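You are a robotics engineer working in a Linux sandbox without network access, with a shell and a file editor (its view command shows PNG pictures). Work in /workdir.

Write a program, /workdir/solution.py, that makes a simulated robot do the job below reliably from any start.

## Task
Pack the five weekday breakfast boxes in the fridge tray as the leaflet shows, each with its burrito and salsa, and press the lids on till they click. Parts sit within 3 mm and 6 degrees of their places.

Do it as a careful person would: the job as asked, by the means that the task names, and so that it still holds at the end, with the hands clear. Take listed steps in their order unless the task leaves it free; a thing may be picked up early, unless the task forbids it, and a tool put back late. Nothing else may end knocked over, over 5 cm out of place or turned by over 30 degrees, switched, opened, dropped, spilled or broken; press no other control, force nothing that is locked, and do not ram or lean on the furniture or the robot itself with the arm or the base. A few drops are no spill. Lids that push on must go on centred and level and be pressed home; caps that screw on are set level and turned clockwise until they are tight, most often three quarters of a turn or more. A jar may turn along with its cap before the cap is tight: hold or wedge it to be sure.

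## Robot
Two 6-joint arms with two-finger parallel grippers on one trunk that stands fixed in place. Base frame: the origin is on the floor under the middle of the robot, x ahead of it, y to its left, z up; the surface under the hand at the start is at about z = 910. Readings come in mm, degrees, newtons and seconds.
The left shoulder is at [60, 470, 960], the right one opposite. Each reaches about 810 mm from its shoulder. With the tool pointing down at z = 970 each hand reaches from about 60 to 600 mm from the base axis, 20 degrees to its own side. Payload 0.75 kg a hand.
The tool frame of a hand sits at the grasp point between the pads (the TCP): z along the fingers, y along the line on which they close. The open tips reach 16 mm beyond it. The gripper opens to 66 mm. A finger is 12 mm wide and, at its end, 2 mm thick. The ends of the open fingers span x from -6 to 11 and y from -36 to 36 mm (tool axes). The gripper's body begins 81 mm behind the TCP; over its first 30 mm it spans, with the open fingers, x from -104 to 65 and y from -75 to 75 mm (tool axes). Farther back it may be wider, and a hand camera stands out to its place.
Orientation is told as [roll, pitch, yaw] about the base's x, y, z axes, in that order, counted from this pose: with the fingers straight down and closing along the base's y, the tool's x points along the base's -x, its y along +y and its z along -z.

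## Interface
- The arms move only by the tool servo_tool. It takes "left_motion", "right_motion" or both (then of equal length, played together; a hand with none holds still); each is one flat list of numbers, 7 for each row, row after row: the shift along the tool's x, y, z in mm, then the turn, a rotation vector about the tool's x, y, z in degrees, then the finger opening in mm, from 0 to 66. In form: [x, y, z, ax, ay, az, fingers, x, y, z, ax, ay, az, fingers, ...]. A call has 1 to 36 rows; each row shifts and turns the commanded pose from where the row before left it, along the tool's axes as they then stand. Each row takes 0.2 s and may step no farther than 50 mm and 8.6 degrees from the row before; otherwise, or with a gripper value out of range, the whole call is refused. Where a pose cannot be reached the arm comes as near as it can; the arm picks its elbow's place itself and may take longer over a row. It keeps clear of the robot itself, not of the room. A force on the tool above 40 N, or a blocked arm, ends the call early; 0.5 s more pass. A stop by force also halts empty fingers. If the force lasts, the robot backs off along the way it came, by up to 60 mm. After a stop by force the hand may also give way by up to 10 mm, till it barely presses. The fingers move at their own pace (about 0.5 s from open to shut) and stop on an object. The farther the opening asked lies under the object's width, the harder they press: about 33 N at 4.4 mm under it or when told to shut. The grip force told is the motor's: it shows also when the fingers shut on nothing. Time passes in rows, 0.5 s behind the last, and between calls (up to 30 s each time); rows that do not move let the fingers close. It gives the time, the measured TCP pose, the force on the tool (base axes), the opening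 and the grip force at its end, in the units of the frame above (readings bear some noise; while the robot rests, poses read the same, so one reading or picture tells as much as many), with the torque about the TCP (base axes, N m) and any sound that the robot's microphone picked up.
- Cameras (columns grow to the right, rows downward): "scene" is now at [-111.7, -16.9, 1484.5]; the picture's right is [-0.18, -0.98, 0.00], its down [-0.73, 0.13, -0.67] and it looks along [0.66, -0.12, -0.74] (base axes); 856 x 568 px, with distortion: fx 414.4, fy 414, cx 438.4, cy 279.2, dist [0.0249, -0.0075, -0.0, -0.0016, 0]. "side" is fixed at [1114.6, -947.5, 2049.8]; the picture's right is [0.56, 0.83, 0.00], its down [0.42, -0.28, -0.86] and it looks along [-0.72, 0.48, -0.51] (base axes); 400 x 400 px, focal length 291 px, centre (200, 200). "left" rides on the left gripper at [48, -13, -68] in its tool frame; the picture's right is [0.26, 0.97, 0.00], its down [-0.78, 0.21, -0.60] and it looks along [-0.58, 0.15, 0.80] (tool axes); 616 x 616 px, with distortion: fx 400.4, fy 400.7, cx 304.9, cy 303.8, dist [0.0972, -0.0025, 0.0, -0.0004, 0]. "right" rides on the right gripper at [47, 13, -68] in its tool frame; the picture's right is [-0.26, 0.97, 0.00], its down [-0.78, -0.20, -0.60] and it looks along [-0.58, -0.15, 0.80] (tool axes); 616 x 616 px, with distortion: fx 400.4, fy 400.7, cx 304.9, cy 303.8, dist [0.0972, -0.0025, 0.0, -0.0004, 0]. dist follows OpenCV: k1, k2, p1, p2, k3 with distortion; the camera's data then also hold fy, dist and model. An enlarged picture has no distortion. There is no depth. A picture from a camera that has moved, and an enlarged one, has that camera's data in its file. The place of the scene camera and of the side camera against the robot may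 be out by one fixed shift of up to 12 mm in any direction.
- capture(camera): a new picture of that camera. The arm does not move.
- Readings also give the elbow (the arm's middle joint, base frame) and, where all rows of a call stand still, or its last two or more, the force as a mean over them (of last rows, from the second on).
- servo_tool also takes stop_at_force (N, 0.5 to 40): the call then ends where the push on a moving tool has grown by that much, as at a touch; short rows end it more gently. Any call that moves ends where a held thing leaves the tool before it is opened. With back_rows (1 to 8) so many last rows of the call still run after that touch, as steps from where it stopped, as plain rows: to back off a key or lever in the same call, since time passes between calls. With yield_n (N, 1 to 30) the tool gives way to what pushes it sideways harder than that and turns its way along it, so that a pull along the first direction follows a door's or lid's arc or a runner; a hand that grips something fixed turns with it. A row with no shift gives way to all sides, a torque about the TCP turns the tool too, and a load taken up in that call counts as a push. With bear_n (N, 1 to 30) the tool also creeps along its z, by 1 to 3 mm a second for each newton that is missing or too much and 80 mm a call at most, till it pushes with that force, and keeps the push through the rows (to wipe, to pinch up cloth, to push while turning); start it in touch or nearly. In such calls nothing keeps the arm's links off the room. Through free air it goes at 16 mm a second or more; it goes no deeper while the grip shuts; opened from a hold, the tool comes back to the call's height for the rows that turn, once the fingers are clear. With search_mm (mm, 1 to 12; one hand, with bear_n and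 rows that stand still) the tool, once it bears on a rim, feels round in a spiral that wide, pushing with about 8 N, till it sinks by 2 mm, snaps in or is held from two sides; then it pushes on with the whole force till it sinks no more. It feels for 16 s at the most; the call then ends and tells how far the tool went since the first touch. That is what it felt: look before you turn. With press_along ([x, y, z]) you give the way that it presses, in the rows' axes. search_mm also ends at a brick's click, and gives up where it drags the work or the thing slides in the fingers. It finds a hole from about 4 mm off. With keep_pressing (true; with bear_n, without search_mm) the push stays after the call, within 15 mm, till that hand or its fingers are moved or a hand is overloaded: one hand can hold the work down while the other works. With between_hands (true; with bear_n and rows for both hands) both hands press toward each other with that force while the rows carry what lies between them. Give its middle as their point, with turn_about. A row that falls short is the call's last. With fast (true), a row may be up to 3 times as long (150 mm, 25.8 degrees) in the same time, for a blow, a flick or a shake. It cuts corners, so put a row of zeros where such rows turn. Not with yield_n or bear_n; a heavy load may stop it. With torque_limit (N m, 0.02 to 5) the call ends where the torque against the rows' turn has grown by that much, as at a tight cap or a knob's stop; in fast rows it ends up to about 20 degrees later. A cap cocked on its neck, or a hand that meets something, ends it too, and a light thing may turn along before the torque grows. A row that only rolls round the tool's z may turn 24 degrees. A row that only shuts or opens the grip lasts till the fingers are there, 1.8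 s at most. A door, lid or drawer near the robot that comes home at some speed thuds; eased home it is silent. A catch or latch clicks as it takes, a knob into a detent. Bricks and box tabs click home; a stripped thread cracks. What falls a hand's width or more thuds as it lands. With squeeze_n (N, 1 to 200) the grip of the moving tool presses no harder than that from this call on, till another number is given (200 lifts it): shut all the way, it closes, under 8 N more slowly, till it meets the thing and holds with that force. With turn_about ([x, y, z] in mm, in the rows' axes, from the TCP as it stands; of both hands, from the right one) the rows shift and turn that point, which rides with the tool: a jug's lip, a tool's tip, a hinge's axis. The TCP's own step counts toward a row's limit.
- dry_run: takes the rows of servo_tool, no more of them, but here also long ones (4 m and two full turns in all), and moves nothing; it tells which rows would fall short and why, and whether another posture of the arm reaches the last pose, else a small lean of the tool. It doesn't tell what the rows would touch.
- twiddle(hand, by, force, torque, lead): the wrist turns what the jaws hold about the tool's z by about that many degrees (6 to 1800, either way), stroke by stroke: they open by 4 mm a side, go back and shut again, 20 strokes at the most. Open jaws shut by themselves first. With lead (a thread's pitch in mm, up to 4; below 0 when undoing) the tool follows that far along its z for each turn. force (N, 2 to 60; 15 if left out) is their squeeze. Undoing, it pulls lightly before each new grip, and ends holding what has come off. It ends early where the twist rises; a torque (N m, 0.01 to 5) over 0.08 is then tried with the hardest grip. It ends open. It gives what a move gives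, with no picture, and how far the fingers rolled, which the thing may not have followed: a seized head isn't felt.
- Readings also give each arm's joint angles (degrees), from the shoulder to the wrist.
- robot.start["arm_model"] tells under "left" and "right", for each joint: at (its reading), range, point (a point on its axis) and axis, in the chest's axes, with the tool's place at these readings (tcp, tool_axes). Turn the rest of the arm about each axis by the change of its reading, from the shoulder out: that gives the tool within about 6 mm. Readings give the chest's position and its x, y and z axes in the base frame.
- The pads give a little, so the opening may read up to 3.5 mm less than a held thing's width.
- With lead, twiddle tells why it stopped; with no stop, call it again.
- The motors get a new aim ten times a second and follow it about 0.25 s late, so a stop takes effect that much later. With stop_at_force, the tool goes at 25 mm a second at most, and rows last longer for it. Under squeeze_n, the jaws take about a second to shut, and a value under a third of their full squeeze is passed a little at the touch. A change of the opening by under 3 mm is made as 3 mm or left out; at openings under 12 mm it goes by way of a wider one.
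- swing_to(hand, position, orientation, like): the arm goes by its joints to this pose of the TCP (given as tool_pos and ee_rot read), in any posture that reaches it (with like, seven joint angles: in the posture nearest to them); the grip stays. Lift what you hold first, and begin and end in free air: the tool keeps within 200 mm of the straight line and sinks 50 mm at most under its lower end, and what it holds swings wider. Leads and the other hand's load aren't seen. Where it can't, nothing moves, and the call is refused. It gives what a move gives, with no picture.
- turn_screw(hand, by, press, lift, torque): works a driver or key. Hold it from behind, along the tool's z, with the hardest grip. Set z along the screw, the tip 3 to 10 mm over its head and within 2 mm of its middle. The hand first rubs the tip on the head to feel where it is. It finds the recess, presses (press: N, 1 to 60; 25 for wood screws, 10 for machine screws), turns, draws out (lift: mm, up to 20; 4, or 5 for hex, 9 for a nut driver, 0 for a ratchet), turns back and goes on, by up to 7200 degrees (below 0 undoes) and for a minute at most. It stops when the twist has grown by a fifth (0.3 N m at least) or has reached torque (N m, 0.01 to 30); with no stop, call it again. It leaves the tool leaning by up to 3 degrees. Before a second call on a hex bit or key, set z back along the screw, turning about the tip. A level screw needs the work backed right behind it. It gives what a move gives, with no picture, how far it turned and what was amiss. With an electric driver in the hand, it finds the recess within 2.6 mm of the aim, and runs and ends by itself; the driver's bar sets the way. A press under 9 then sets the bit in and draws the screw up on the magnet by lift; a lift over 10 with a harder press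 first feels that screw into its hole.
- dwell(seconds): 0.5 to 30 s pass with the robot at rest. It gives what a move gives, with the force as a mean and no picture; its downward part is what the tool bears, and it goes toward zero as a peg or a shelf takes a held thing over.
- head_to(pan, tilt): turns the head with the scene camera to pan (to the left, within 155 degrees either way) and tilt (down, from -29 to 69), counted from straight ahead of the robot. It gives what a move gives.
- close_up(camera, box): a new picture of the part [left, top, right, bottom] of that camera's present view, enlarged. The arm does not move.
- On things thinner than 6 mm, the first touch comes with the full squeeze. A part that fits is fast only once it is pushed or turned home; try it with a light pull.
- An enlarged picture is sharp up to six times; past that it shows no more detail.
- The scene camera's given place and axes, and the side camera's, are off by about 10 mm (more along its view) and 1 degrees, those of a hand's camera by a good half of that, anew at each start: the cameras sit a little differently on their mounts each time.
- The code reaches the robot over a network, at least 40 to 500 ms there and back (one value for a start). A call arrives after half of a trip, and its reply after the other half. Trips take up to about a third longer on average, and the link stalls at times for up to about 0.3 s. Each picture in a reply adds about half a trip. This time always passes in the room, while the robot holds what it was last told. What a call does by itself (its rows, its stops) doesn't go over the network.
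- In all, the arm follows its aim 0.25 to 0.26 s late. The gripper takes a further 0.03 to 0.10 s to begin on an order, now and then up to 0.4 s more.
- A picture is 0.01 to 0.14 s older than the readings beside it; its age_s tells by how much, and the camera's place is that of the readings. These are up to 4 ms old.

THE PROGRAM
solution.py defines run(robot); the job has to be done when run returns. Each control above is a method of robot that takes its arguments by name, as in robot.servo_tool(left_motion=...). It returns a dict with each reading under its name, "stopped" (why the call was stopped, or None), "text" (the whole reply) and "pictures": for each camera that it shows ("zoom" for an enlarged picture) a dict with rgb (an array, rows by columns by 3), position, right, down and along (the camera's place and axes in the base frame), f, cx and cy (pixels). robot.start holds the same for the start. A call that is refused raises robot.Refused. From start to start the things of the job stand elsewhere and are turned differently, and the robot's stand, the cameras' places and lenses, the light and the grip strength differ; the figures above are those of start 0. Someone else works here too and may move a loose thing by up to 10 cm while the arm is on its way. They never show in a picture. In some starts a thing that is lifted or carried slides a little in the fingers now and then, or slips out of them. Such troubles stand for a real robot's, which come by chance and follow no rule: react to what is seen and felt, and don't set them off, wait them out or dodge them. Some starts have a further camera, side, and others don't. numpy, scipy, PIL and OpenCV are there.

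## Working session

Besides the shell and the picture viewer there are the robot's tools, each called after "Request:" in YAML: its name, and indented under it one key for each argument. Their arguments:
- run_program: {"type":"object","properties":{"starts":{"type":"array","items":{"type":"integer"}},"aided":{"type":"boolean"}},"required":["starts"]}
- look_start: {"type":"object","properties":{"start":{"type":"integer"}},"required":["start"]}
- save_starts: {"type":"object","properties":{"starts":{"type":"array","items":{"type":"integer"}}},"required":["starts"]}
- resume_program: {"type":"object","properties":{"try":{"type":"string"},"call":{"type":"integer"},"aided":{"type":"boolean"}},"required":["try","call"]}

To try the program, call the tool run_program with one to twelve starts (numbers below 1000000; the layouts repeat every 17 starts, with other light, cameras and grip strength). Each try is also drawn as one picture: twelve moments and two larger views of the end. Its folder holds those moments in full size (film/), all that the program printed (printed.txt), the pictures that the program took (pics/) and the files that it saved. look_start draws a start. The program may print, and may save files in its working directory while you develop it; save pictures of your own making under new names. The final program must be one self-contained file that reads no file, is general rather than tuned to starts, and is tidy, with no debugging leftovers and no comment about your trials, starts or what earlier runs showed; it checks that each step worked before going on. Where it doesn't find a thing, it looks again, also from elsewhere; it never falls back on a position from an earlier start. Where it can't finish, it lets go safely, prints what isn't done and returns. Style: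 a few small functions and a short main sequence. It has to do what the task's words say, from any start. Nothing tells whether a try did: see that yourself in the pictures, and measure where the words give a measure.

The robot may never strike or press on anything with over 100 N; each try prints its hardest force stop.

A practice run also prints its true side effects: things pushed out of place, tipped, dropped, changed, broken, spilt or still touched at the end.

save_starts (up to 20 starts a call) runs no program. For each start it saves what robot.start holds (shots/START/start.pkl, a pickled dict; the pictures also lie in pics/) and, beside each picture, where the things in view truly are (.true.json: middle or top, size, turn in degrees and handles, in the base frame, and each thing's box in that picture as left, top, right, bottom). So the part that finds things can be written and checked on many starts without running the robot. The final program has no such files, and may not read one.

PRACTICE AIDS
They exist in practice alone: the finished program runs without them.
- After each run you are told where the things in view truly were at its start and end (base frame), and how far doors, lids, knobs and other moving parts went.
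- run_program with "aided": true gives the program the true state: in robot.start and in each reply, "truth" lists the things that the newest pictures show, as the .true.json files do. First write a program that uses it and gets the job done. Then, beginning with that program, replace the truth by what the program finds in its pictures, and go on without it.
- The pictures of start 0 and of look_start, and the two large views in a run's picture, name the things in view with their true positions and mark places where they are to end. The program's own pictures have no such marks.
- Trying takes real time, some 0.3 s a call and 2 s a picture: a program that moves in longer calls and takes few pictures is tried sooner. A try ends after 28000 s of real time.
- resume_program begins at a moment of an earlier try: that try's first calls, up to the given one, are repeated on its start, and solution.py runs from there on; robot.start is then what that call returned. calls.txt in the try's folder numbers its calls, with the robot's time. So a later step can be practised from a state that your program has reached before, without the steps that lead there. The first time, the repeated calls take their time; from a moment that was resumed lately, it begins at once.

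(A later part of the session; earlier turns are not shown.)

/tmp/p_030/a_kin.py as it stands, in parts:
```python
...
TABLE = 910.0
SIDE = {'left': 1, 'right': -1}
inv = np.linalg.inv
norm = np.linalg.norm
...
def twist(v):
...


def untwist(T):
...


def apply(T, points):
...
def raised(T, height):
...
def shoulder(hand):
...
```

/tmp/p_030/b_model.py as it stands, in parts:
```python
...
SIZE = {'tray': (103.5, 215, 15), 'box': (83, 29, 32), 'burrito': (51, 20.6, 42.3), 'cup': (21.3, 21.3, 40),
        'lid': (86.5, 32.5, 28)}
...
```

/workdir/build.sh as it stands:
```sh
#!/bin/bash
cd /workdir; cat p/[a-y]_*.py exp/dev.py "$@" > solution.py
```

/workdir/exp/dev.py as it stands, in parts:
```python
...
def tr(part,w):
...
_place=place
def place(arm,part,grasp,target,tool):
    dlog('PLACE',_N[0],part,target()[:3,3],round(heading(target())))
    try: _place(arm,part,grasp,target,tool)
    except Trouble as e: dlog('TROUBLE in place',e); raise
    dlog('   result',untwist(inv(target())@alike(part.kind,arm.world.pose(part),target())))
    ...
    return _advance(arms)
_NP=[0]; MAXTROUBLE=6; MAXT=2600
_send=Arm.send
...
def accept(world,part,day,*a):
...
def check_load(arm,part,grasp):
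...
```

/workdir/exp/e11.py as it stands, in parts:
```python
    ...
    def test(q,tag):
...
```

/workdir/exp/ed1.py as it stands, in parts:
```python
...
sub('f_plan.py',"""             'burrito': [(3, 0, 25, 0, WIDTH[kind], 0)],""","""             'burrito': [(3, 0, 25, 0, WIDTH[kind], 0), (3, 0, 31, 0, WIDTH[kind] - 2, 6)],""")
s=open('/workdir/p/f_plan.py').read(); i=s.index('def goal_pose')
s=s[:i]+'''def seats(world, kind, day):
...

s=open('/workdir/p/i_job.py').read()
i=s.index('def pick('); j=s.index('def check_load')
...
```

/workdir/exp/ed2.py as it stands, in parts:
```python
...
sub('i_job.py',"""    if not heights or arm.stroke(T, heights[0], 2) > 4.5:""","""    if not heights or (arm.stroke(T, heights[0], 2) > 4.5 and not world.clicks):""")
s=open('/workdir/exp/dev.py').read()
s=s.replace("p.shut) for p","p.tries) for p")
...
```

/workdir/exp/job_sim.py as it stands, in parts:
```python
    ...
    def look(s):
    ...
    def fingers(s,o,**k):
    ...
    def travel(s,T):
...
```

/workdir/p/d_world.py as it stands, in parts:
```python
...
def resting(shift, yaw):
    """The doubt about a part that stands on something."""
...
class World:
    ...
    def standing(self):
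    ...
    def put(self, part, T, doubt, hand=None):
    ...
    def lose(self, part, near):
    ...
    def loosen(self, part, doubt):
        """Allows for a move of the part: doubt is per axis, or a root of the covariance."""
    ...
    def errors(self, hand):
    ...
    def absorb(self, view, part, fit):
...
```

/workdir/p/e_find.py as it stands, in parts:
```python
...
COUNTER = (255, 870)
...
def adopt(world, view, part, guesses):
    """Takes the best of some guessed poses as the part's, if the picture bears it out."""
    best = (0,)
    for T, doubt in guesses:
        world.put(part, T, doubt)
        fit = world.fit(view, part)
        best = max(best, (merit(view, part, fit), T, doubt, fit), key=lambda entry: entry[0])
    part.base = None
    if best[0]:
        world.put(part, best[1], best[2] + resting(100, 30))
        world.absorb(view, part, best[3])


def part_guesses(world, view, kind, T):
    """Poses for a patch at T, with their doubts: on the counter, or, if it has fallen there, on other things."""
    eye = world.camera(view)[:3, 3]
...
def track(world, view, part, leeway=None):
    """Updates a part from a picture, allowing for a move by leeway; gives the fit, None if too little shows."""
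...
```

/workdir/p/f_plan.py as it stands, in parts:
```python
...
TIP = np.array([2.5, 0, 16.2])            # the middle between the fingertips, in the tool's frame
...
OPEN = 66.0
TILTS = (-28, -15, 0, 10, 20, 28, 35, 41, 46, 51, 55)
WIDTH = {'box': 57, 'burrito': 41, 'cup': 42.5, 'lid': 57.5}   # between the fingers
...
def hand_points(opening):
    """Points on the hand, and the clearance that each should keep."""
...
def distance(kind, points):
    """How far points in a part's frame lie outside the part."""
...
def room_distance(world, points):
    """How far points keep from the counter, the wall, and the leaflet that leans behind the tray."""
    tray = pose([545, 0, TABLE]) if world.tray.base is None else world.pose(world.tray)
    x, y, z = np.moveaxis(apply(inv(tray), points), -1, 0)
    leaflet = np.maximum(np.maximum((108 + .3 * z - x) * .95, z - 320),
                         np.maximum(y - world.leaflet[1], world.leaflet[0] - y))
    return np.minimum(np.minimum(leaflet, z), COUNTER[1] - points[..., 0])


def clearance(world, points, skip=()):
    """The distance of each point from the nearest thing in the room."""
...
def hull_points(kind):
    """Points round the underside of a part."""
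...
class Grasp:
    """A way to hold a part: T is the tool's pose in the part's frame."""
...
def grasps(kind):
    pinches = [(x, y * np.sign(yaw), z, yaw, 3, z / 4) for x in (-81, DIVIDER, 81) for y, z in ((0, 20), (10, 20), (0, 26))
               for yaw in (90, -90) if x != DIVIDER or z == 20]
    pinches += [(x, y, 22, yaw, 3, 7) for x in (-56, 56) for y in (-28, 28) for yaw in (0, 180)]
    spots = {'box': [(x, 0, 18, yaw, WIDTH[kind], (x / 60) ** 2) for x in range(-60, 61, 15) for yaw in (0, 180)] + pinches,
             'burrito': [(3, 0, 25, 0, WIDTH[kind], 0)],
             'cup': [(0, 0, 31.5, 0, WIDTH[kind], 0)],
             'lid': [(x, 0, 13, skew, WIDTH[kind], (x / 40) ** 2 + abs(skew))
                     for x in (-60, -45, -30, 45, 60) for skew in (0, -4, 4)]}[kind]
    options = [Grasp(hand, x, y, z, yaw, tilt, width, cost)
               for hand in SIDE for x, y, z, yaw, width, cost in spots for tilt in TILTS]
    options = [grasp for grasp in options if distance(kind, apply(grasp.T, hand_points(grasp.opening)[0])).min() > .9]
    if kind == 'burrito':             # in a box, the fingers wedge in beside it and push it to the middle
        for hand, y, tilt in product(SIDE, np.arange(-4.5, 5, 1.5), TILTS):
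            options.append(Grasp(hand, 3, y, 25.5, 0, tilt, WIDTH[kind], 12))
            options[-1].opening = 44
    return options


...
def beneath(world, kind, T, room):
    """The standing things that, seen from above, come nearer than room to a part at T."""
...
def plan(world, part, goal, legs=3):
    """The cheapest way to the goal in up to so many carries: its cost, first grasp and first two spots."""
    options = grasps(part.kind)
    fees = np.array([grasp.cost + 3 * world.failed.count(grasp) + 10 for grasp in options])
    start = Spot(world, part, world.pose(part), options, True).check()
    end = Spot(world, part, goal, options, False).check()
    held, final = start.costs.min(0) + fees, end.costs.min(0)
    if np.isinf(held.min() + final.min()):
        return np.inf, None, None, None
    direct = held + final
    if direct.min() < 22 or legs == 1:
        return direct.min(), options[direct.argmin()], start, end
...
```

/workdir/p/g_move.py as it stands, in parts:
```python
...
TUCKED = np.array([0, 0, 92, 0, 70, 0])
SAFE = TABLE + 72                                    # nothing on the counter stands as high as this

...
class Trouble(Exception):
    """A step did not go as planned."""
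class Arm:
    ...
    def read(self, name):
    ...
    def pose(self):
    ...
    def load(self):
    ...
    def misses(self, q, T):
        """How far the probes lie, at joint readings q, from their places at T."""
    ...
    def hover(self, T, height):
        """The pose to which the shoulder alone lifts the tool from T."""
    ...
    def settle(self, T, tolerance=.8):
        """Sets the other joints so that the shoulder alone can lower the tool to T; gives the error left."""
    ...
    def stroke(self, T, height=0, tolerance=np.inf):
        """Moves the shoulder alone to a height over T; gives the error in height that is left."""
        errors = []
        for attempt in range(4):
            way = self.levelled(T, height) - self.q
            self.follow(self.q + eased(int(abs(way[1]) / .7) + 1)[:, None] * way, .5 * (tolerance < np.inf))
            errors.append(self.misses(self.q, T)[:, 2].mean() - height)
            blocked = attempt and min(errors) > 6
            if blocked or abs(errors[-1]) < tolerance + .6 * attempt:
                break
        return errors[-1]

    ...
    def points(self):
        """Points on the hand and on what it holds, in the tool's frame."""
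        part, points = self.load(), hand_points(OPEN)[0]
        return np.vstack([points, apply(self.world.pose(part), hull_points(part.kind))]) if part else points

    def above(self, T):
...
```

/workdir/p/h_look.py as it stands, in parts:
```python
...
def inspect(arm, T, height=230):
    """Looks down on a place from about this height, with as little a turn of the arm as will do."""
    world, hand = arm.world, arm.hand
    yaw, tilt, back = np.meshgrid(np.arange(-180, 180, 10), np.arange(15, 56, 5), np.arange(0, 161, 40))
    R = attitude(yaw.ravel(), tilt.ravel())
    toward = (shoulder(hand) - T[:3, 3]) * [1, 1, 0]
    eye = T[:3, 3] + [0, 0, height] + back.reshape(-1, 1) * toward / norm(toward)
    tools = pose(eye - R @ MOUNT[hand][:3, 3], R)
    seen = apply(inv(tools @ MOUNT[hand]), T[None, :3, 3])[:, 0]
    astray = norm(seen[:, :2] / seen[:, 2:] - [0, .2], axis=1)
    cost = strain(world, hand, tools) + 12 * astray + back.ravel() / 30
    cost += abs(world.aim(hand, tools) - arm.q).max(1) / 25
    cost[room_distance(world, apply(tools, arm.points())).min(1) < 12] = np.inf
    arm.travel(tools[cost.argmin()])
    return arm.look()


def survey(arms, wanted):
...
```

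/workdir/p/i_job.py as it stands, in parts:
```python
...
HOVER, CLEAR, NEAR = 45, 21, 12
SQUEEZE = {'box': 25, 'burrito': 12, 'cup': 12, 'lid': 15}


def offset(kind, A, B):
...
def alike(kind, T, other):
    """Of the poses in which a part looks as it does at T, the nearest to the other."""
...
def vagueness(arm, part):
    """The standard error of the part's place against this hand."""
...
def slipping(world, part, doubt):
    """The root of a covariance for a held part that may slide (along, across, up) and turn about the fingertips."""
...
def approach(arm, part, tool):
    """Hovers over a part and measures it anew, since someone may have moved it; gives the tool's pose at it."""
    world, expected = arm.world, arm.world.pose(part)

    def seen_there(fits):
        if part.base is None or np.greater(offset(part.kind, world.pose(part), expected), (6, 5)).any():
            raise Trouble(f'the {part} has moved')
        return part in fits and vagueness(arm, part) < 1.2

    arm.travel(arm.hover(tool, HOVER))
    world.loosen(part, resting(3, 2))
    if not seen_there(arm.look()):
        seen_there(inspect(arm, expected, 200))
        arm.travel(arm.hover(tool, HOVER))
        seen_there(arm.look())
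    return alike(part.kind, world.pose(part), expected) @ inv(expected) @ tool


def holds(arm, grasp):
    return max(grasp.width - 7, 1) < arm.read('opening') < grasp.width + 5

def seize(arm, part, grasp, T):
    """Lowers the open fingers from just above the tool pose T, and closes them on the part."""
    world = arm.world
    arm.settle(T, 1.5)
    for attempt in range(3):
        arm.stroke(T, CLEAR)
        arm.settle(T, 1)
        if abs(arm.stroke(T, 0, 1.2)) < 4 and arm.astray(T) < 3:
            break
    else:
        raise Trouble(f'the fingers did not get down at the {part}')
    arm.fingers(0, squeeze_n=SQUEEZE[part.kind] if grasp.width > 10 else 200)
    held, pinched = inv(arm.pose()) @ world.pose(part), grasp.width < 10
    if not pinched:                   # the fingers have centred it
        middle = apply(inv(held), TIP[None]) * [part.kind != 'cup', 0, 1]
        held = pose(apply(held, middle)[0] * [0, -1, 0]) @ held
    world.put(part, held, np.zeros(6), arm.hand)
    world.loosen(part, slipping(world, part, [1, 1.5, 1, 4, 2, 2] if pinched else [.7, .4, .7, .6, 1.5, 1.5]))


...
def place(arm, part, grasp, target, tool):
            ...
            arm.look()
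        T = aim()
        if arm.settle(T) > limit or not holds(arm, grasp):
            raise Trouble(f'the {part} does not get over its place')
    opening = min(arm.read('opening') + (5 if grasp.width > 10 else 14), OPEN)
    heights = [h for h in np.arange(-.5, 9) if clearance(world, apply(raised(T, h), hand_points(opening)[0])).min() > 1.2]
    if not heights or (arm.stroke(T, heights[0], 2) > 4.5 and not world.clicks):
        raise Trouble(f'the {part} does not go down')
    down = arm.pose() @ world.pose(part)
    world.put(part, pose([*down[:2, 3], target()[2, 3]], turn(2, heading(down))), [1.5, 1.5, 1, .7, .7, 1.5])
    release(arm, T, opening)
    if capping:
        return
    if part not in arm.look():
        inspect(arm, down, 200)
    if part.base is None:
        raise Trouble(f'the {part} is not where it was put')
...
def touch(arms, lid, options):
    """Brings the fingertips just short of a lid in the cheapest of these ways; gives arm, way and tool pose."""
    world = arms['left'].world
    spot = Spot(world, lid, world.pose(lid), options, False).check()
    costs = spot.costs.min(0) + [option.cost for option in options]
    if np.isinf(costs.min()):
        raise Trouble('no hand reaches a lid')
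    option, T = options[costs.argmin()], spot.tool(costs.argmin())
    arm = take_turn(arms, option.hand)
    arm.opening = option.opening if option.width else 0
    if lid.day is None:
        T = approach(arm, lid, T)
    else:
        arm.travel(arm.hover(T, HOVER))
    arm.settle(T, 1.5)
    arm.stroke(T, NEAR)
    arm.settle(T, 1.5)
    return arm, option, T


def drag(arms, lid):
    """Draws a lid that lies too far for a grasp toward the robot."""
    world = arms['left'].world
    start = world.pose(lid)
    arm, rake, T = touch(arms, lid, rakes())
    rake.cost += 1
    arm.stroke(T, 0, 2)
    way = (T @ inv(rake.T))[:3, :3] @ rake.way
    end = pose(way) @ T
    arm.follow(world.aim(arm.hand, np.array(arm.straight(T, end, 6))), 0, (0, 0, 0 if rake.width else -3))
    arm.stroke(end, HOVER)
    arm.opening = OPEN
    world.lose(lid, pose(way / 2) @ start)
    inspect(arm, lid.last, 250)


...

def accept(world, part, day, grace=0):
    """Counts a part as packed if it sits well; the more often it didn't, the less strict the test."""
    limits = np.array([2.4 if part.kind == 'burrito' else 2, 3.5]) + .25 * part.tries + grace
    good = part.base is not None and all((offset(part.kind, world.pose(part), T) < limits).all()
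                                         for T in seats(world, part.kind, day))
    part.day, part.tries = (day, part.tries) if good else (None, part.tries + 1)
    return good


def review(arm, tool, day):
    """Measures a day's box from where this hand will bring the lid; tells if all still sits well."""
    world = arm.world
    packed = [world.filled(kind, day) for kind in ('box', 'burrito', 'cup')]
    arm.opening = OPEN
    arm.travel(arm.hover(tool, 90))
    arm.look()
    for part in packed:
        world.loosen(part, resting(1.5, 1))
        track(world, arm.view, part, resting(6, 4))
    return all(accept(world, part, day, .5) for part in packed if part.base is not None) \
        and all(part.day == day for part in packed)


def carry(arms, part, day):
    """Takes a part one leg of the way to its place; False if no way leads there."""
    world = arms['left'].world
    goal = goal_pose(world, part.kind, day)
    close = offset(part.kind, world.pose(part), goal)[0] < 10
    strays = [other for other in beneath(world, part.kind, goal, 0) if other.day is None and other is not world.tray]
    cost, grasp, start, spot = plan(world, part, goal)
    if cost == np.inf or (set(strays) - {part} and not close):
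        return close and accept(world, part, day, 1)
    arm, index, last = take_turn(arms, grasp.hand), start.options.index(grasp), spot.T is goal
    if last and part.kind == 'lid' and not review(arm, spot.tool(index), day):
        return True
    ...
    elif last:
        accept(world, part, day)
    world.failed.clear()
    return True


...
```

```bash
cd /workdir; time python3 exp/lids2.py 032 | cut -c1-150
```

```text
22 546 R-30/28 day 4 x -0.7 y 0.1 0.1 z 0.2 -0.3 last dz 0.4 n 1 ok | load  0.2 0. -1. -0.8 0.9 0.3
22 581 R-30/28 day 3 x 0.1 y -0.2 -0.2 z -0.3 -0.6 last dz 0.0 n 1 ok | load -0.2 -0. 0.7 0.3 -0.9 0. 
22 612 R-30/35 day 2 x -0.8 y -1.1 -0.3 z 0.1 -0.2 last dz 0.4 n 1 ok | load  0.1 -0.1 -0.3 -0.1 -0.2 0.1
22 645 R-60/46 day 1 x -0.0 y -1.0 -0.8 z 4.6 4.3 last dz 4.9 n 4 BLOCKED | load -0.2 -0.2 -0.3 0. 0.1 0.2
22 674 R-45/46 day 1 x 0.1 y -0.5 0.1 z -0.2 -1.2 last dz -0.2 n 1 ok | load  0. -0.1 0.1 -0.1 0.3 0.1
22 748 L-30/28 day 0 x -0.1 y -0.2 -0.2 z -0.4 0.2 last dz 0.4 n 1 ok | load  0.3 0.3 -0.3 -0.6 -0.2 -0.2
34 533 R45/46 day 4 x 0.2 y -0.8 -0.4 z -1.6 -1.1 last dz -0.9 n 1 ok | load -1. -0.7 -1.1 0.2 -0.8 -1.1
34 563 R-30/28 day 3 x 0.5 y 0.5 0.3 z 1.3 0.5 last dz 1.4 n 1 ok | load -0.2 -0.2 0. -0.3 -0.2 -0.1
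34 593 R-30/35 day 2 x -0.3 y -0.0 0.5 z -0.2 0.1 last dz 0.5 n 1 ok | load  0. 0. -0.9 -0.4 -0.6 0.3
34 624 R-60/46 day 1 x -0.3 y 0.5 0.5 z 4.0 3.1 last dz 2.2 n 2 ok | load -0.1 0.1 -0.4 0. 0.3 0.1
34 722 L-30/35 day 0 x 0.6 y -0.1 0.6 z 5.9 3.5 last dz 4.8 n 4 BLOCKED | load 0.3 0. 0.6 0.1 0. 0.1
34 821 L-30/28 day 0 x 0.6 y -0.5 -0.2 z 3.0 3.0 last dz 2.8 n 3 ok | load 0.9 0.1 0.2 0.4 0. 0.1
36 667 R-30/28 day 4 x -0.5 y -0.3 -0.5 z 1.3 0.7 last dz 1.5 n 1 ok | load  0.4 -0.2 -1. 0.1 0. -0.1
36 758 R60/46 day 3 x 0.9 y -0.1 -0.7 z 0.0 -0.4 last dz 0.3 n 1 ok | load  0.1 0.3 0.9 0.3 -0. -0.1
36 792 R-30/35 day 2 x -0.3 y 1.1 0.9 z -0.6 -0.5 last dz -0.0 n 1 ok | load -0.1 -0.1 -0.5 -0. 0.9 -0.1
36 823 R-30/46 day 1 x -0.9 y 0.2 -0.5 z -0.5 -0.5 last dz 0.0 n 1 ok | load -0.1 -0.1 -0.2 -0. -0.1 0.1
36 904 L-30/35 day 0 x 0.6 y -0.2 -1.0 z 7.2 6.5 last dz 0.2 n 2 ok | load -0.2 0.1 0.7 -0.2 0.2 -0.1
38 699 R-30/28 day 4 x 0.6 y -0.0 0.7 z 0.3 -0.4 last dz 0.4 n 1 ok | load -0.9 -0.2 0.1 -0.6 -1.1 0.3
38 731 R45/46 day 3 x -0.6 y -1.2 -0.6 z 1.4 1.3 last dz 1.8 n 1 ok | load  0.6 0.2 0.1 0.3 0.1 -0. 
38 762 R-30/35 day 2 x 2.0 y 2.9 1.8 z 16.3 12.1 last dz 14.3 n 2 BLOCKED | load  0.3 -0.2 -0.4 -0. 0.3 0.2
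40 531 R-30/28 day 4 x 1.3 y 0.9 0.1 z 6.4 3.9 last dz 4.8 n 4 BLOCKED | load -0. -0.1 -0.2 0. -0.5 -0. 
40 566 R-30/35 day 4 x 0.1 y 0.4 -0.1 z 1.2 0.8 last dz 1.5 n 1 ok | load  0.2 -0.3 0.5 -0.2 -0.8 -0.1
40 596 R45/35 day 3 x -0.1 y -0.1 0.4 z 0.8 0.4 last dz 1.1 n 1 ok | load -0.3 -0.1 0.2 0.2 -0.9 0.2
40 626 R-30/35 day 2 x 0.2 y 0.7 0.4 z 2.9 2.1 last dz 0.9 n 2 ok | load  0.2 -0.1 -0.7 0.1 0.1 0.2
40 653 R-45/46 day 1 x 0.1 y -0.6 0.0 z -0.4 -0.8 last dz -0.1 n 1 ok | load  0.1 -0.2 -0.5 0.1 0.1 0.3
40 732 L-30/35 day 0 x -0.4 y -0.1 0.4 z 1.6 0.4 last dz 1.5 n 1 ok | load  0.4 -0. 1. -0. 0.2 0.1
41 569 R-30/28 day 4 x -0.2 y 0.5 -0.1 z 1.6 1.1 last dz 1.8 n 1 ok | load -0. -0.2 -0. -0.5 -0.4 -0.1
41 604 R45/35 day 3 x -0.1 y -0.2 -0.3 z 4.2 3.6 last dz 1.8 n 2 NOCLICK | load -2.8 -0.1 0. 0.2 -0.9 0.2
41 659 R-30/28 day 3 x -0.2 y 0.2 -0.0 z 1.9 1.4 last dz 1.6 n 2 ok | load -0.4 0.2 3.7 -0.1 -0.7 0.5
41 687 R-30/35 day 2 x -0.2 y 0.4 -0.6 z 0.3 -0.3 last dz 0.5 n 1 ok | load  1.9 0.1 -0.2 0.1 -0.2 -0.1
41 719 R-30/46 day 1 x 0.8 y 1.7 0.3 z 5.7 4.3 last dz 5.3 n 4 BLOCKED | load -0.3 -0.1 0.1 -0. -0.1 -0.1
41 755 R-45/41 day 1 x -0.0 y -0.1 0.0 z 2.9 2.2 last dz 0.3 n 2 ok | load  0.1 -0.1 -0.1 -0. 0. 0. 
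41 826 L-30/35 day 0 x 0.0 y -0.4 -0.1 z 2.1 1.7 last dz 1.2 n 2 ok | load -0.5 0.2 0. 0.3 0.1 0.3
43 519 R-30/28 day 4 x 0.8 y 0.4 0.4 z 3.8 2.6 last dz 1.2 n 2 ok | load -0.3 -0.3 -0.1 -0.1 0.1 -0.6
43 557 R45/35 day 3 x 0.9 y 0.5 0.3 z 0.8 0.5 last dz 1.1 n 1 ok | load -0.5 -0.4 -3.1 0.9 -2.9 0.6
43 592 R-30/35 day 2 x 0.4 y -0.2 0.4 z 2.9 1.6 last dz 1.8 n 2 ok | load -0.5 -0.1 -0.5 0.5 0.6 -0.5
43 623 R-45/46 day 1 x 0.3 y 0.7 0.7 z 1.9 1.7 last dz 0.2 n 2 ok | load  0.1 -0. 0.2 -0. 0. -0.1
43 700 L-30/35 day 0 x 0.7 y 0.3 0.0 z 0.1 0.1 last dz 0.6 n 1 ok | load  0. 0.4 0.2 0.2 -0.1 -0.5
46 554 R-30/35 day 4 x -0.1 y 0.5 0.0 z 0.5 -0.0 last dz 0.8 n 1 ok | load -0.9 -0.1 -0.4 -0.1 0.1 -0.2
46 582 R-30/35 day 3 x -0.3 y 0.1 0.4 z -0.4 -0.3 last dz 0.2 n 1 ok | load -1.1 -0.1 -0.7 -0.4 0.5 -0.1
46 618 R-60/46 day 2 x 0.9 y 1.1 0.7 z 0.1 -1.9 last dz -0.4 n 1 ok | load  0.5 0.4 -0.4 -0. -0. 0.1
46 670 L-30/28 day 1 x 0.1 y -0.5 -0.5 z 2.2 2.1 last dz 0.2 n 2 ok | load  1. 0.2 0.5 0.3 -0.3 0.3
46 751 L-30/28 day 0 x -0.1 y 0.8 0.2 z 1.0 0.9 last dz 1.5 n 1 ok | load -0.4 0.1 0.2 -0.3 0.2 -0.3
47 647 R-30/28 day 4 x -0.5 y -0.4 -0.1 z 1.3 1.0 last dz 1.7 n 1 ok | load  0.4 -0.2 -0.5 -0.5 -0.1 0. 
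47 678 R-30/46 day 3 x -0.1 y 0.2 0.8 z 7.3 5.3 last dz 6.6 n 2 BLOCKED | load -0.2 -0.4 -1. -0.1 0.2 -0.5
47 715 R-30/41 day 3 x -0.6 y 0.3 0.6 z -1.1 -0.4 last dz -0.3 n 1 ok | load  0.1 0.1 -0.1 -0.2 -0.1 0.2
47 770 L-30/35 day 2 x 0.6 y 0.2 -0.4 z 2.2 0.9 last dz 0.2 n 2 ok | load  0.9 -0.2 0.4 -0.1 -0.2 -0.1
47 824 L-30/28 day 1 x 0.2 y 0.0 -0.0 z -0.4 -0.2 last dz 0.2 n 1 ok | load -0.1 0.2 -0.2 0. 0.2 -0.3
47 876 L-30/28 day 0 x 1.7 y -1.7 -1.1 z 0.8 -0.4 last dz 0.7 n 1 ok | load -0.1 0.3 0.7 0.1 0.2 -0.4
50 594 R-30/35 day 4 x 0.9 y 0.9 0.6 z 7.7 5.6 last dz 6.2 n 2 BLOCKED | load  2.4 0.1 -0.9 0.2 0.9 0.2
real	0m22.936s
user	0m22.576s
sys	0m1.319s
```

```bash
cd /workdir; cp -r p /workdir/exp/p_032; python3 - <<'E'
import re
def sub(f,a,b):
    s=open(f).read(); assert s.count(a)==1,(f,a,s.count(a)); open(f,'w').write(s.replace(a,b))
# 1 carry height
sub('p/g_move.py',"SAFE = TABLE + 72 ","SAFE = TABLE + 80 ")
sub('p/g_move.py','''        """Points on the hand and on what it holds, in the tool's frame."""
        part, points = self.load(), hand_points(OPEN)[0]
        return np.vstack([points, apply(self.world.pose(part), hull_points(part.kind))]) if part else points
''','''        """Points on the hand, and under its load as low as that may slide, in the tool's frame."""
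        part, points = self.load(), hand_points(OPEN)[0]
        if part is None:
            return points
        return np.vstack([points, apply(self.world.pose(part), hull_points(part.kind) - [0, 0, SIZE[part.kind][0] / 4])])
''')
# 4 stroke
sub('p/g_move.py','''.5 * (tolerance < np.inf))''','''.5 * (tolerance < 5))''')
sub('p/g_move.py','''            blocked = attempt and min(errors) > 6
''','''            blocked = attempt and errors[-1] > max(3.5, errors[-2] - 1.5) and errors[-2] > 3.5
''')
# 2 shoulders
sub('p/f_plan.py','''    """How far points keep from the counter, the wall, and the leaflet that leans behind the tray."""''',
 '''    """How far points keep from the counter, the wall, the upper arms and the leaflet that leans behind the tray."""''')
sub('p/f_plan.py','''    return np.minimum(np.minimum(leaflet, z), COUNTER[1] - points[..., 0])
''','''    upper_arms = norm(abs(points[..., :2]) - shoulder('left')[:2], axis=-1) - 95
    return np.min([leaflet, z, COUNTER[1] - points[..., 0], upper_arms], 0)
''')
# 5 wedges
sub('p/f_plan.py','''    options = [grasp for grasp in options if distance(kind, apply(grasp.T, hand_points(grasp.opening)[0])).min() > .9]
    if kind == 'burrito':             # in a box, the fingers wedge in beside it and push it to the middle
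        for hand, y, tilt in product(SIDE, np.arange(-4.5, 5, 1.5), TILTS):
            options.append(Grasp(hand, 3, y, 25.5, 0, tilt, WIDTH[kind], 12))
            options[-1].opening = 44
    return options
''','''    return [grasp for grasp in options if distance(kind, apply(grasp.T, hand_points(grasp.opening)[0])).min() > .9]


@cache
def wedges():
    """Ways to take a burrito out of a box: the fingers wedge in beside it and push it to the middle."""
    options = [Grasp(hand, 3, y, 25.5, 0, tilt, WIDTH['burrito'], abs(y) / 5)
               for hand, y, tilt in product(SIDE, np.arange(-4.5, 5, 1.5), TILTS)]
    for grasp in options:
        grasp.opening = 44
    return options
''')
sub('p/f_plan.py','''    options = grasps(part.kind)
    fees''','''    boxed = any(other.kind == 'box' and world.pose(part)[2, 3] < world.pose(other)[2, 3] + 12
                for other in beneath(world, part.kind, world.pose(part), -2.5))
    options = wedges() if part.kind == 'burrito' and boxed else grasps(part.kind)
    fees''')
# 8 twins
sub('p/e_find.py','''        world.put(part, best[1], best[2] + resting(100, 30))
        world.absorb(view, part, best[3])
''','''        world.put(part, best[1], best[2] + resting(100, 30))
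        world.absorb(view, part, best[3])
        if any(other is not part and other.kind == part.kind and norm((world.pose(other) - world.pose(part))[:2, 3]) < 25
               for other in world.standing()):
            part.base = None
''')
sub('p/e_find.py','''as the part's, if the picture bears it out."""''','''as the part's, if the picture bears it out and no like part is there."""''')
# 7 approach
sub('p/i_job.py','''        return part in fits and vagueness(arm, part) < 1.2

    arm.travel(arm.hover(tool, HOVER))
    world.loosen(part, resting(3, 2))
    if not seen_there(arm.look()):
        seen_there(inspect(arm, expected, 200))
        arm.travel''','''        return part in fits

    arm.travel(arm.hover(tool, HOVER))
    world.loosen(part, resting(3, 2))
    seen = seen_there(arm.look())
    if not seen or vagueness(arm, part) > 1.2:
        if not any(seen_there(inspect(arm, expected, height)) or seen for height in (200, 290)) and part.last is None:
            world.lose(part, expected)
            raise Trouble(f'the {part} is not to be seen')
        arm.travel''')
sub('p/i_job.py','''    arm.opening = option.opening if option.width else 0
    if lid.day is None:
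        T = approach(arm, lid, T)
    else:
        arm.travel(arm.hover(T, HOVER))
''','''    if lid.day is None:
        arm.opening = OPEN
        T = approach(arm, lid, T)
    else:
        arm.travel(arm.hover(T, HOVER))
    arm.fingers(option.opening if option.width else 0)
''')
# 6 droop
sub('p/i_job.py','''    if not pinched:                   # the fingers have centred it
        middle = apply(inv(held), TIP[None]) * [part.kind != 'cup', 0, 1]
        held = pose(apply(held, middle)[0] * [0, -1, 0]) @ held
''','''    tip, across = apply(inv(held), TIP[None])[0], held[1, :3]
    if pinched:                       # a box sags from the wall by which it is held
        held = held @ twist(np.r_[tip, 3 * np.sign(tip @ across) * np.cross(across, [0, 0, 1])]) @ pose(-tip)
    else:                             # the fingers have centred it
        held = pose(apply(held, tip[None] * [part.kind != 'cup', 0, 1])[0] * [0, -1, 0]) @ held
''')
# 3 gating
sub('p/i_job.py','''    arm.look()
    world.loosen(part, slipping(world, part, [.8, .15, .8, .3, 1.5, .3]))
    fit = track(world, arm.view, part, slipping(world, part, [5, .3, 5, 1, 8, 1]))
    if not holds(arm, grasp) or (fit and fit.match < .5 and len(world.failed) < 4):
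''','''    arm.look()
    held, before = world.pose(part), (world.x.copy(), world.P.copy())
    world.loosen(part, slipping(world, part, [.8, .15, .8, .3, 1.5, .3]))
    fit = track(world, arm.view, part, slipping(world, part, [5, .3, 5, 1, 8, 1]))
    slide = untwist(inv(held) @ world.pose(part))
    if part.kind in ('burrito', 'lid') and norm(slide[:3]) < 3.5 and norm(slide[3:]) < 5.5:
        world.x, world.P = before     # their faint edges tell no more than the grasp did
    if not holds(arm, grasp) or (fit and fit.good.mean() < .5 and len(world.failed) < 4):
''')
# 4 place
s=open('p/i_job.py').read()
a=s.index('def place(arm'); b=s.index('    down = arm.pose() @ world.pose(part)')
s=s[:a]+'''def lower(arm, T, opening, slack):
    """Lowers the load from just above T, and anew if it meets something or comes down off its aim."""
    points = hand_points(opening)[0]
    heights = [h for h in np.arange(-.5, 9) if clearance(arm.world, apply(raised(T, h), points)).min() > 1.2]
    for limit in (slack, slack + .3, slack + .6, np.inf) if heights else ():
        if arm.settle(T) < 2.5:
            down = arm.stroke(T, heights[0], 2) < 3.5
            if arm.world.clicks or (down and norm(arm.misses(arm.q, T).mean(0)[:2]) < limit):
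                return True
        arm.stroke(T, NEAR)
    return False


def place(arm, part, grasp, target, tool):
    """Sets the held part down with the tool near the given pose; target() tells where, by the newest pictures."""
    world = arm.world

    def aim():
        return alike(part.kind, target(), tool @ world.pose(part)) @ inv(world.pose(part))

    level = target()[2, 3] - TABLE
    capping, packing = level > 20, 1 < level < 12
    arm.travel(arm.hover(aim(), HOVER))
    if capping:                       # a clear lid can't be made out over the tray
        arm.look()
    else:
        check_load(arm, part, grasp)
    if arm.settle(aim()) > 3.5 or arm.stroke(aim(), NEAR, 6) > 6:
        raise Trouble(f'the {part} does not get over its place')
    if not capping:
        check_load(arm, part, grasp)
    T, opening = aim(), min(arm.read('opening') + (5 if grasp.width > 10 else 14), OPEN)
    if not holds(arm, grasp) or not lower(arm, T, opening, 1 if packing else np.inf):
        raise Trouble(f'the {part} does not go down')
'''+s[b:]
open('p/i_job.py','w').write(s)
sub('p/i_job.py','''def accept(world, part, day, grace=0):
    """Counts a part as packed if it sits well; the more often it didn't, the less strict the test."""
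    limits = np.array([2.4 if part.kind == 'burrito' else 2, 3.5]) + .25 * part.tries + grace
''','''def accept(world, part, day, limit):
    """Counts a part as packed if it sits within the limit; the more often it didn't, the less strict the test."""
    limits = np.array([limit, limit + 1.5]) + .2 * part.tries
''')
sub('p/i_job.py',"all(accept(world, part, day, .5) for","all(accept(world, part, day, 2.8) for")
sub('p/i_job.py',"accept(world, part, day, 1)","accept(world, part, day, 3)")
sub('p/i_job.py',"        accept(world, part, day)\n","        accept(world, part, day, SNUG[part.kind])\n")
sub('p/i_job.py',"SQUEEZE = {'box': 25, 'burrito': 12, 'cup': 12, 'lid': 15}\n","SQUEEZE = {'box': 25, 'burrito': 12, 'cup': 12, 'lid': 15}\nSNUG = {'box': 1.8, 'burrito': 2.4, 'cup': 2.2}       # a part that lands farther off is set in anew\n")
sub('exp/dev.py',"MAXTROUBLE=6; MAXT=2600","MAXTROUBLE=14; MAXT=3600")
E
cat exp/job_sim.py | head -60; cat exp/smoke.py | head -40
```

```text
# whole job on a kinematic stand-in: checks planning and paths
src=open('/workdir/exp/plan_sim.py').read().split("if __name__")[0]; exec(src); exec(open('/workdir/exp/fake.py').read())
GIVE=GIVE*0; FRICTION=FRICTION*0
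Arm.command=lambda s,q,sense=0,push=0:q
def sim(st,seed=0):
    rng=np.random.default_rng(seed+st); W=layout(st); R=Fake(st); out=[]; worst=[99,99]
    boxes=[p for p in W.known() if p.kind=='box']; src=layout((st+5+seed)%17 if (st+5+seed)%17!=11 else 0); ty=W.tray.base[1,3]
    for lid,b in zip([p for p in W.parts if p.kind=='lid'],[p for p in src.known() if p.kind=='box']):
        for k in range(100):
            T=pose([b.base[0,3],min(ty-240,-340)-rng.uniform(0,200),910],turn(2,-heading(b.base)))
            if all(distance(o.kind,apply(inv(W.pose(o)),apply(T,hull_points('lid')))).min()>8 for o in W.known()): break
        W.put(lid,T,resting(1,1))
    W.leaflet=leaflet_span(W); arms={h:Arm(R,W,h) for h in SIDE}; truth={}
    def look(s):
        for p,T in truth.items():
            if p.base is None: W.put(p,T,resting(1,1))
        return {p:1 for p in W.known()}
    Arm.look=look; g=globals(); g['track']=lambda *a:None; g['vagueness']=lambda a,p:0; g['holds']=lambda a,gr:True
    def fingers(s,o,**k):
        s.opening=o if o else s.want; s.send([None]*2)
    Arm.fingers=fingers
    def mypick(arm,part,grasp,T): arm.want=grasp.width; out.append(f'{part.kind[:3]}:{desc(grasp,0)}'); _pick(arm,part,grasp,T)
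    def mydrag(arms,lid):
        T=W.pose(lid); w=np.array([450,-450,910])-T[:3,3]; truth[lid]=pose(w*min(1,120/norm(w)))@T; out.append('DRAG(%.0f,%.0f,%.0f)'%(*T[:2,3],heading(T))); _drag(arms,lid)
    def travel(s,T):
        n=len(R.trace); _travel(s,T); tr=np.array([t for h,t in R.trace[n:]]); pts=s.points() if s.load() else hand_points(s.opening)[0]
        c=clearance(W,apply(tr,pts)).min(1)[min(4,len(tr)-1):].min(); worst[0]=min(worst[0],c)
        if c<3: out.append('CLOSE%.0f'%c)
    def bear(s,f): s.world.clicks+=1
    g['pick']=mypick; g['drag']=mydrag; Arm.travel=travel; Arm.bear=bear; g['print']=lambda *a:out.append('['+' '.join(map(str,a))+']')
    for arm in arms.values(): arm.swing(inverse(arm.hand,vantage(arm.hand,380,SIDE[arm.hand]*440,1230,SIDE[arm.hand]*30,25)))
    persist(arms,advance,90); persist(arms,stand_clear,3); out+=['NOT DONE '+str(p) for p in W.parts[1:] if p.day is None]
    del g['print']; return out,R.t,worst
_pick,_drag,_travel=pick,drag,Arm.travel
for st in map(int,sys.argv[2:]):
    t=time.time(); out,T,worst=sim(st,int(sys.argv[1])); print(st,' '.join(out),'T=%.0f'%T,'clear %.0f'%worst[0],'cpu %.0f'%(time.time()-t),flush=True)
# runs the built solution.py for a while on a kinematic stand-in that replays the pictures of a real try
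import os,runpy,sys
exec(open('/workdir/exp/base.py').read()); exec(open('/workdir/exp/fake.py').read())
L=looks('017_start4'); os.makedirs('/tmp/smoke',exist_ok=True); os.chdir('/tmp/smoke')
class Stop(BaseException): pass
class F(Fake):
    n=0
    def capture(s,camera):
        s.n+=1
        if s.n>int(sys.argv[1]): raise Stop
        if camera not in SIDE: return s.reply()
        q=inverse(camera,s.T[camera]); d=min((d for d in L if d['hand']==camera),key=lambda d:norm(joints(d['reply'],camera)-q))
        pic=dict(d['pic']); pic['rgb']=cv2.imdecode(pic['rgb'],1); return dict(s.reply(),pictures={camera:pic})
    def dwell(s,seconds): return s.reply()
try: runpy.run_path('/workdir/solution.py')['run'](F(4))
except Stop: print('smoke ok')
```

```bash
cd /workdir; python3 - <<'E'
def sub(f,a,b):
    s=open(f).read(); assert s.count(a)==1,(f,a,s.count(a)); open(f,'w').write(s.replace(a,b))
sub('p/g_move.py',"blocked = attempt and errors[-1] > max(3.5, errors[-2] - 1.5) and errors[-2] > 3.5","blocked = attempt and min(errors[-2:]) > 3.5 and errors[-2] - errors[-1] < 1.5")
E
./build.sh; (time python3 exp/job_sim.py 0 0 1 2 3 4 5 6 7 > /tmp/js0.txt 2>&1) 2>/dev/null & (python3 exp/job_sim.py 0 8 9 10 12 13 14 15 16 > /tmp/js1.txt 2>&1); wait; cat /tmp/js0.txt /tmp/js1.txt | sed -E 's/(bur|cup):[^ ]+ //g' | cut -c1-420
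```

```text
0 box:L-15/41 box:R-30/35 box:L30/35 box:R-30/35 box:Lp81/41 box:R-15/35 box:L-45/35 box:L0/35 CLOSE-0 CLOSE1 lid:R-30/28 lid:R-30/28 lid:R-30/35 lid:R-45/46 DRAG(773,-348,136) CLOSE-8 lid:R-30/20 lid:L-30/35 T=1175 clear -8 cpu 27
1 box:L-15/35 box:R-45/35 box:Lp-81/41 box:Lp-56/41 box:Lp-31/35 box:L0/28 CLOSE3 CLOSE1 CLOSE1 CLOSE-0 lid:R-30/28 lid:R-45/46 lid:R-60/46 lid:R-30/28 lid:L-30/28 DRAG(725,-530,-97) lid:R-30/28 lid:L-30/28 T=1063 clear -0 cpu 25
2 box:L-15/35 box:R-45/41 box:L30/35 box:R-30/35 box:Lp81/35 box:Lp-81/51 box:L-60/35 box:L0/35 CLOSE-0 CLOSE1 CLOSE3 lid:R-30/28 lid:R45/35 CLOSE1 lid:R-30/35 lid:R-30/46 lid:R-45/46 lid:L-30/35 T=1099 clear -0 cpu 30
3 box:L15/35 box:R-30/41 box:L15/35 box:R-30/35 box:Lp-81/41 box:L-45/35 box:L0/35 CLOSE-0 CLOSE-0 CLOSE0 lid:R-30/28 lid:R-30/28 lid:R-30/35 lid:R-45/46 DRAG(790,-359,-119) lid:R-30/35 lid:L-30/35 T=1069 clear -0 cpu 17
4 box:L30/41 box:R-15/35 box:L15/35 box:R-30/35 box:L60/51 CLOSE-2 box:R-15/35 box:L30/51 box:L0/35 CLOSE0 CLOSE1 CLOSE0 CLOSE1 lid:R-30/28 lid:R-30/28 lid:R-30/35 lid:R-45/46 lid:R-30/41 lid:L-30/35 T=1140 clear -2 cpu 18
5 box:L15/28 box:R-45/41 box:L30/35 box:R-15/35 box:Lp81/41 box:Lp-81/41 box:L-30/35 box:L0/35 CLOSE-0 CLOSE3 CLOSE0 lid:R-30/28 lid:R-30/28 lid:R-30/35 lid:R-60/46 DRAG(714,-443,-98) lid:R-30/28 lid:L-30/28 T=1078 clear -0 cpu 19
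6 box:L15/41 box:R-30/35 box:L30/35 box:R-30/35 box:L45/46 box:R-15/35 box:Lp-81/41 box:L0/35 CLOSE0 CLOSE3 CLOSE3 lid:R45/35 CLOSE0 lid:R-30/28 lid:R-30/35 lid:R-30/46 DRAG(734,-475,-99) lid:R-30/28 lid:L-30/35 T=1151 clear 0 cpu 25
7 box:L30/35 box:R-30/35 box:L30/35 box:R-30/35 box:L-60/35 box:Rp-31/35 box:L-60/35 box:L-15/35 CLOSE3 CLOSE3 lid:R-30/28 lid:R-30/28 lid:R-30/28 lid:R-30/46 lid:R-30/28 lid:L-30/35 T=1040 clear 3 cpu 24
8 box:L30/41 box:R-30/35 box:Lp-81/41 box:Lp81/41 box:L-60/35 box:Lp-81/28 box:L0/28 CLOSE3 CLOSE1 CLOSE3 lid:R-30/28 lid:R-30/35 lid:R-60/51 lid:R-30/41 lid:L-30/28 DRAG(795,-404,-103) lid:R-30/46 lid:L-30/28 T=1292 clear 1 cpu 37
9 box:L0/35 box:R-45/46 box:L45/35 box:R-15/41 box:Lp81/35 box:Lp-81/51 box:L-60/35 box:L-15/35 CLOSE-0 lid:R-30/28 lid:R-30/28 lid:R-30/41 lid:R-30/46 lid:R-30/28 lid:L-30/35 T=1129 clear -0 cpu 30
10 box:L-15/41 box:R-30/35 box:L15/35 box:R-30/35 box:Lp81/35 box:R-15/35 box:L-45/35 box:L0/35 CLOSE-0 lid:R-30/28 lid:R-30/28 lid:R-30/35 DRAG(675,-382,109) lid:R-30/46 DRAG(812,-506,77) DRAG(693,-487,77) lid:R-30/28 lid:L-30/35 T=1268 clear -0 cpu 26
12 box:L30/35 box:R-30/35 box:Lp-81/41 box:Lp81/41 box:L-30/35 box:L0/35 box:L0/28 CLOSE-0 CLOSE1 CLOSE1 CLOSE3 CLOSE1 lid:R-30/28 lid:R-30/35 lid:R-60/46 lid:R-30/35 lid:L-30/28 DRAG(734,-378,-99) lid:R-30/28 lid:L-30/28 T=1248 clear -0 cpu 21
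13 box:L15/35 box:R-45/41 box:Lp-81/41 box:Lp81/41 box:L-15/35 box:Lp-81/20 box:L0/28 CLOSE3 lid:R-45/35 lid:R-30/41 lid:R-60/51 lid:R-30/28 lid:L-30/28 DRAG(705,-511,-104) lid:R-30/28 lid:L-30/28 T=1242 clear 3 cpu 22
14 box:L-15/41 box:R-30/35 box:L15/35 box:R-30/35 box:Lp-81/46 box:L-45/35 box:L0/35 CLOSE0 CLOSE1 CLOSE1 lid:R45/28 CLOSE0 lid:R-30/28 lid:R-30/35 lid:R-30/46 CLOSE-7 lid:R-30/28 lid:L-30/35 T=1077 clear -7 cpu 21
15 box:L-15/35 box:R-45/41 box:L30/35 box:R-45/35 box:Lp81/41 box:Lp-81/55 box:Lp-81/51 box:L-60/35 box:L-15/35 CLOSE-0 CLOSE-0 CLOSE0 CLOSE1 lid:R-30/28 lid:R-30/28 lid:R-30/35 lid:R-45/46 DRAG(767,-409,-35) CLOSE-14 lid:R-30/28 lid:L-30/35 T=1150 clear -14 cpu 30
16 box:L15/35 box:R-30/35 box:L30/41 box:R-15/35 box:L-45/35 box:Rp-31/41 box:L-45/35 box:L0/35 CLOSE2 CLOSE3 CLOSE3 CLOSE1 lid:R60/41 CLOSE-0 lid:R-60/46 CLOSE-6 lid:R-30/35 lid:R-45/46 lid:R-30/28 lid:L-30/35 T=1114 clear -6 cpu 22
```

```bash
cd /workdir; python3 - <<'E'
s=open('exp/job_sim.py').read()
s=s.replace("pts=s.points() if s.load() else hand_points(s.opening)[0]","pts=np.vstack([hand_points(s.opening)[0]]+([apply(W.pose(s.load()),hull_points(s.load().kind))] if s.load() else []))")
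s=s.replace("if c<3: out.append('CLOSE%.0f'%c)","""if c<3:
            C=clearance(W,apply(tr,pts)); C[:min(4,len(tr)-1)]=99; i,j=np.unravel_index(C.argmin(),C.shape)
            out.append('CLOSE%.0f[%d/%d %s at %s]'%(c,i,len(tr),pts[j].round().astype(int).tolist(),apply(tr[i],pts[j][None])[0].round().astype(int).tolist()))""")
open('exp/job_sim.py','w').write(s)
E
(python3 exp/job_sim.py 0 0 14 4 > /tmp/js0.txt 2>&1) & (python3 exp/job_sim.py 0 15 16 > /tmp/js1.txt 2>&1); wait; cat /tmp/js0.txt /tmp/js1.txt | sed -E 's/(bur|cup|box):[^ ]+ //g' | cut -c1-520
```

```text
0 lid:R-30/28 lid:R-30/28 lid:R-30/35 lid:R-45/46 DRAG(773,-348,136) CLOSE-8[23/33 [-2, 35, 16] at [728, -249, 1010]] lid:R-30/20 lid:L-30/35 T=1175 clear -8 cpu 28
14 lid:R45/28 lid:R-30/28 lid:R-30/35 lid:R-30/46 CLOSE-6[4/57 [72, -32, 111] at [876, -499, 1022]] lid:R-30/28 lid:L-30/35 T=1077 clear -6 cpu 30
4 CLOSE-1[4/79 [76, -29, 141] at [871, 220, 1020]] lid:R-30/28 lid:R-30/28 lid:R-30/35 lid:R-45/46 lid:R-30/41 lid:L-30/35 T=1140 clear -1 cpu 28
15 lid:R-30/28 lid:R-30/28 lid:R-30/35 lid:R-45/46 DRAG(767,-409,-35) CLOSE-14[27/34 [-2, 35, 16] at [717, -311, 998]] lid:R-30/28 lid:L-30/35 T=1150 clear -14 cpu 30
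16 CLOSE3[51/55 [12, -8, 60] at [526, -172, 964]] lid:R60/41 lid:R-60/46 CLOSE-5[4/42 [94, 22, 134] at [875, -379, 1022]] lid:R-30/35 lid:R-45/46 lid:R-30/28 lid:L-30/35 T=1114 clear -5 cpu 27
```

```bash
cd /workdir; python3 - <<'E'
def sub(f,a,b):
    s=open(f).read(); assert s.count(a)==1,(f,a,s.count(a)); open(f,'w').write(s.replace(a,b))
sub('p/i_job.py','''    if lid.day is None:
        arm.opening = OPEN
        T = approach(arm, lid, T)
    else:
        arm.travel(arm.hover(T, HOVER))
    arm.fingers(option.opening if option.width else 0)
''','''    arm.opening = option.opening if option.width else 0
    if lid.day is None:
        T = approach(arm, lid, T)
    else:
        arm.travel(arm.hover(T, HOVER))
''')
sub('p/i_job.py',"    world, expected = arm.world, arm.world.pose(part)\n","    world, expected, opening = arm.world, arm.world.pose(part), arm.opening\n")
sub('p/i_job.py',"""is not to be seen')
""","""is not to be seen')
        arm.opening = opening
""")
sub('p/i_job.py',"""    arm.stroke(end, HOVER)
    arm.opening = OPEN
""","""    arm.stroke(end, HOVER)
""")
sub('p/h_look.py',"""    arm.travel(tools[cost.argmin()])
""","""    arm.travel(tools[cost.argmin()])
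    if arm.opening < OPEN:
        arm.fingers(OPEN)
""")
E
./build.sh; (python3 exp/job_sim.py 0 0 15 > /tmp/js0.txt 2>&1) & python3 exp/smoke.py 30; wait; cat /tmp/js0.txt | sed -E 's/(bur|cup|box):[^ ]+ //g' | cut -c1-520
```

```text
smoke ok
0 lid:R-30/28 lid:R-30/28 lid:R-30/35 lid:R-45/46 DRAG(773,-348,136) lid:R-30/20 lid:L-30/35 T=1170 clear 4 cpu 34
15 lid:R-30/28 lid:R-30/28 lid:R-30/35 lid:R-45/46 DRAG(767,-409,-35) CLOSE-2[25/34 [-2, 2, 16] at [701, -322, 999]] lid:R-30/28 lid:L-30/35 T=1145 clear -2 cpu 48
```

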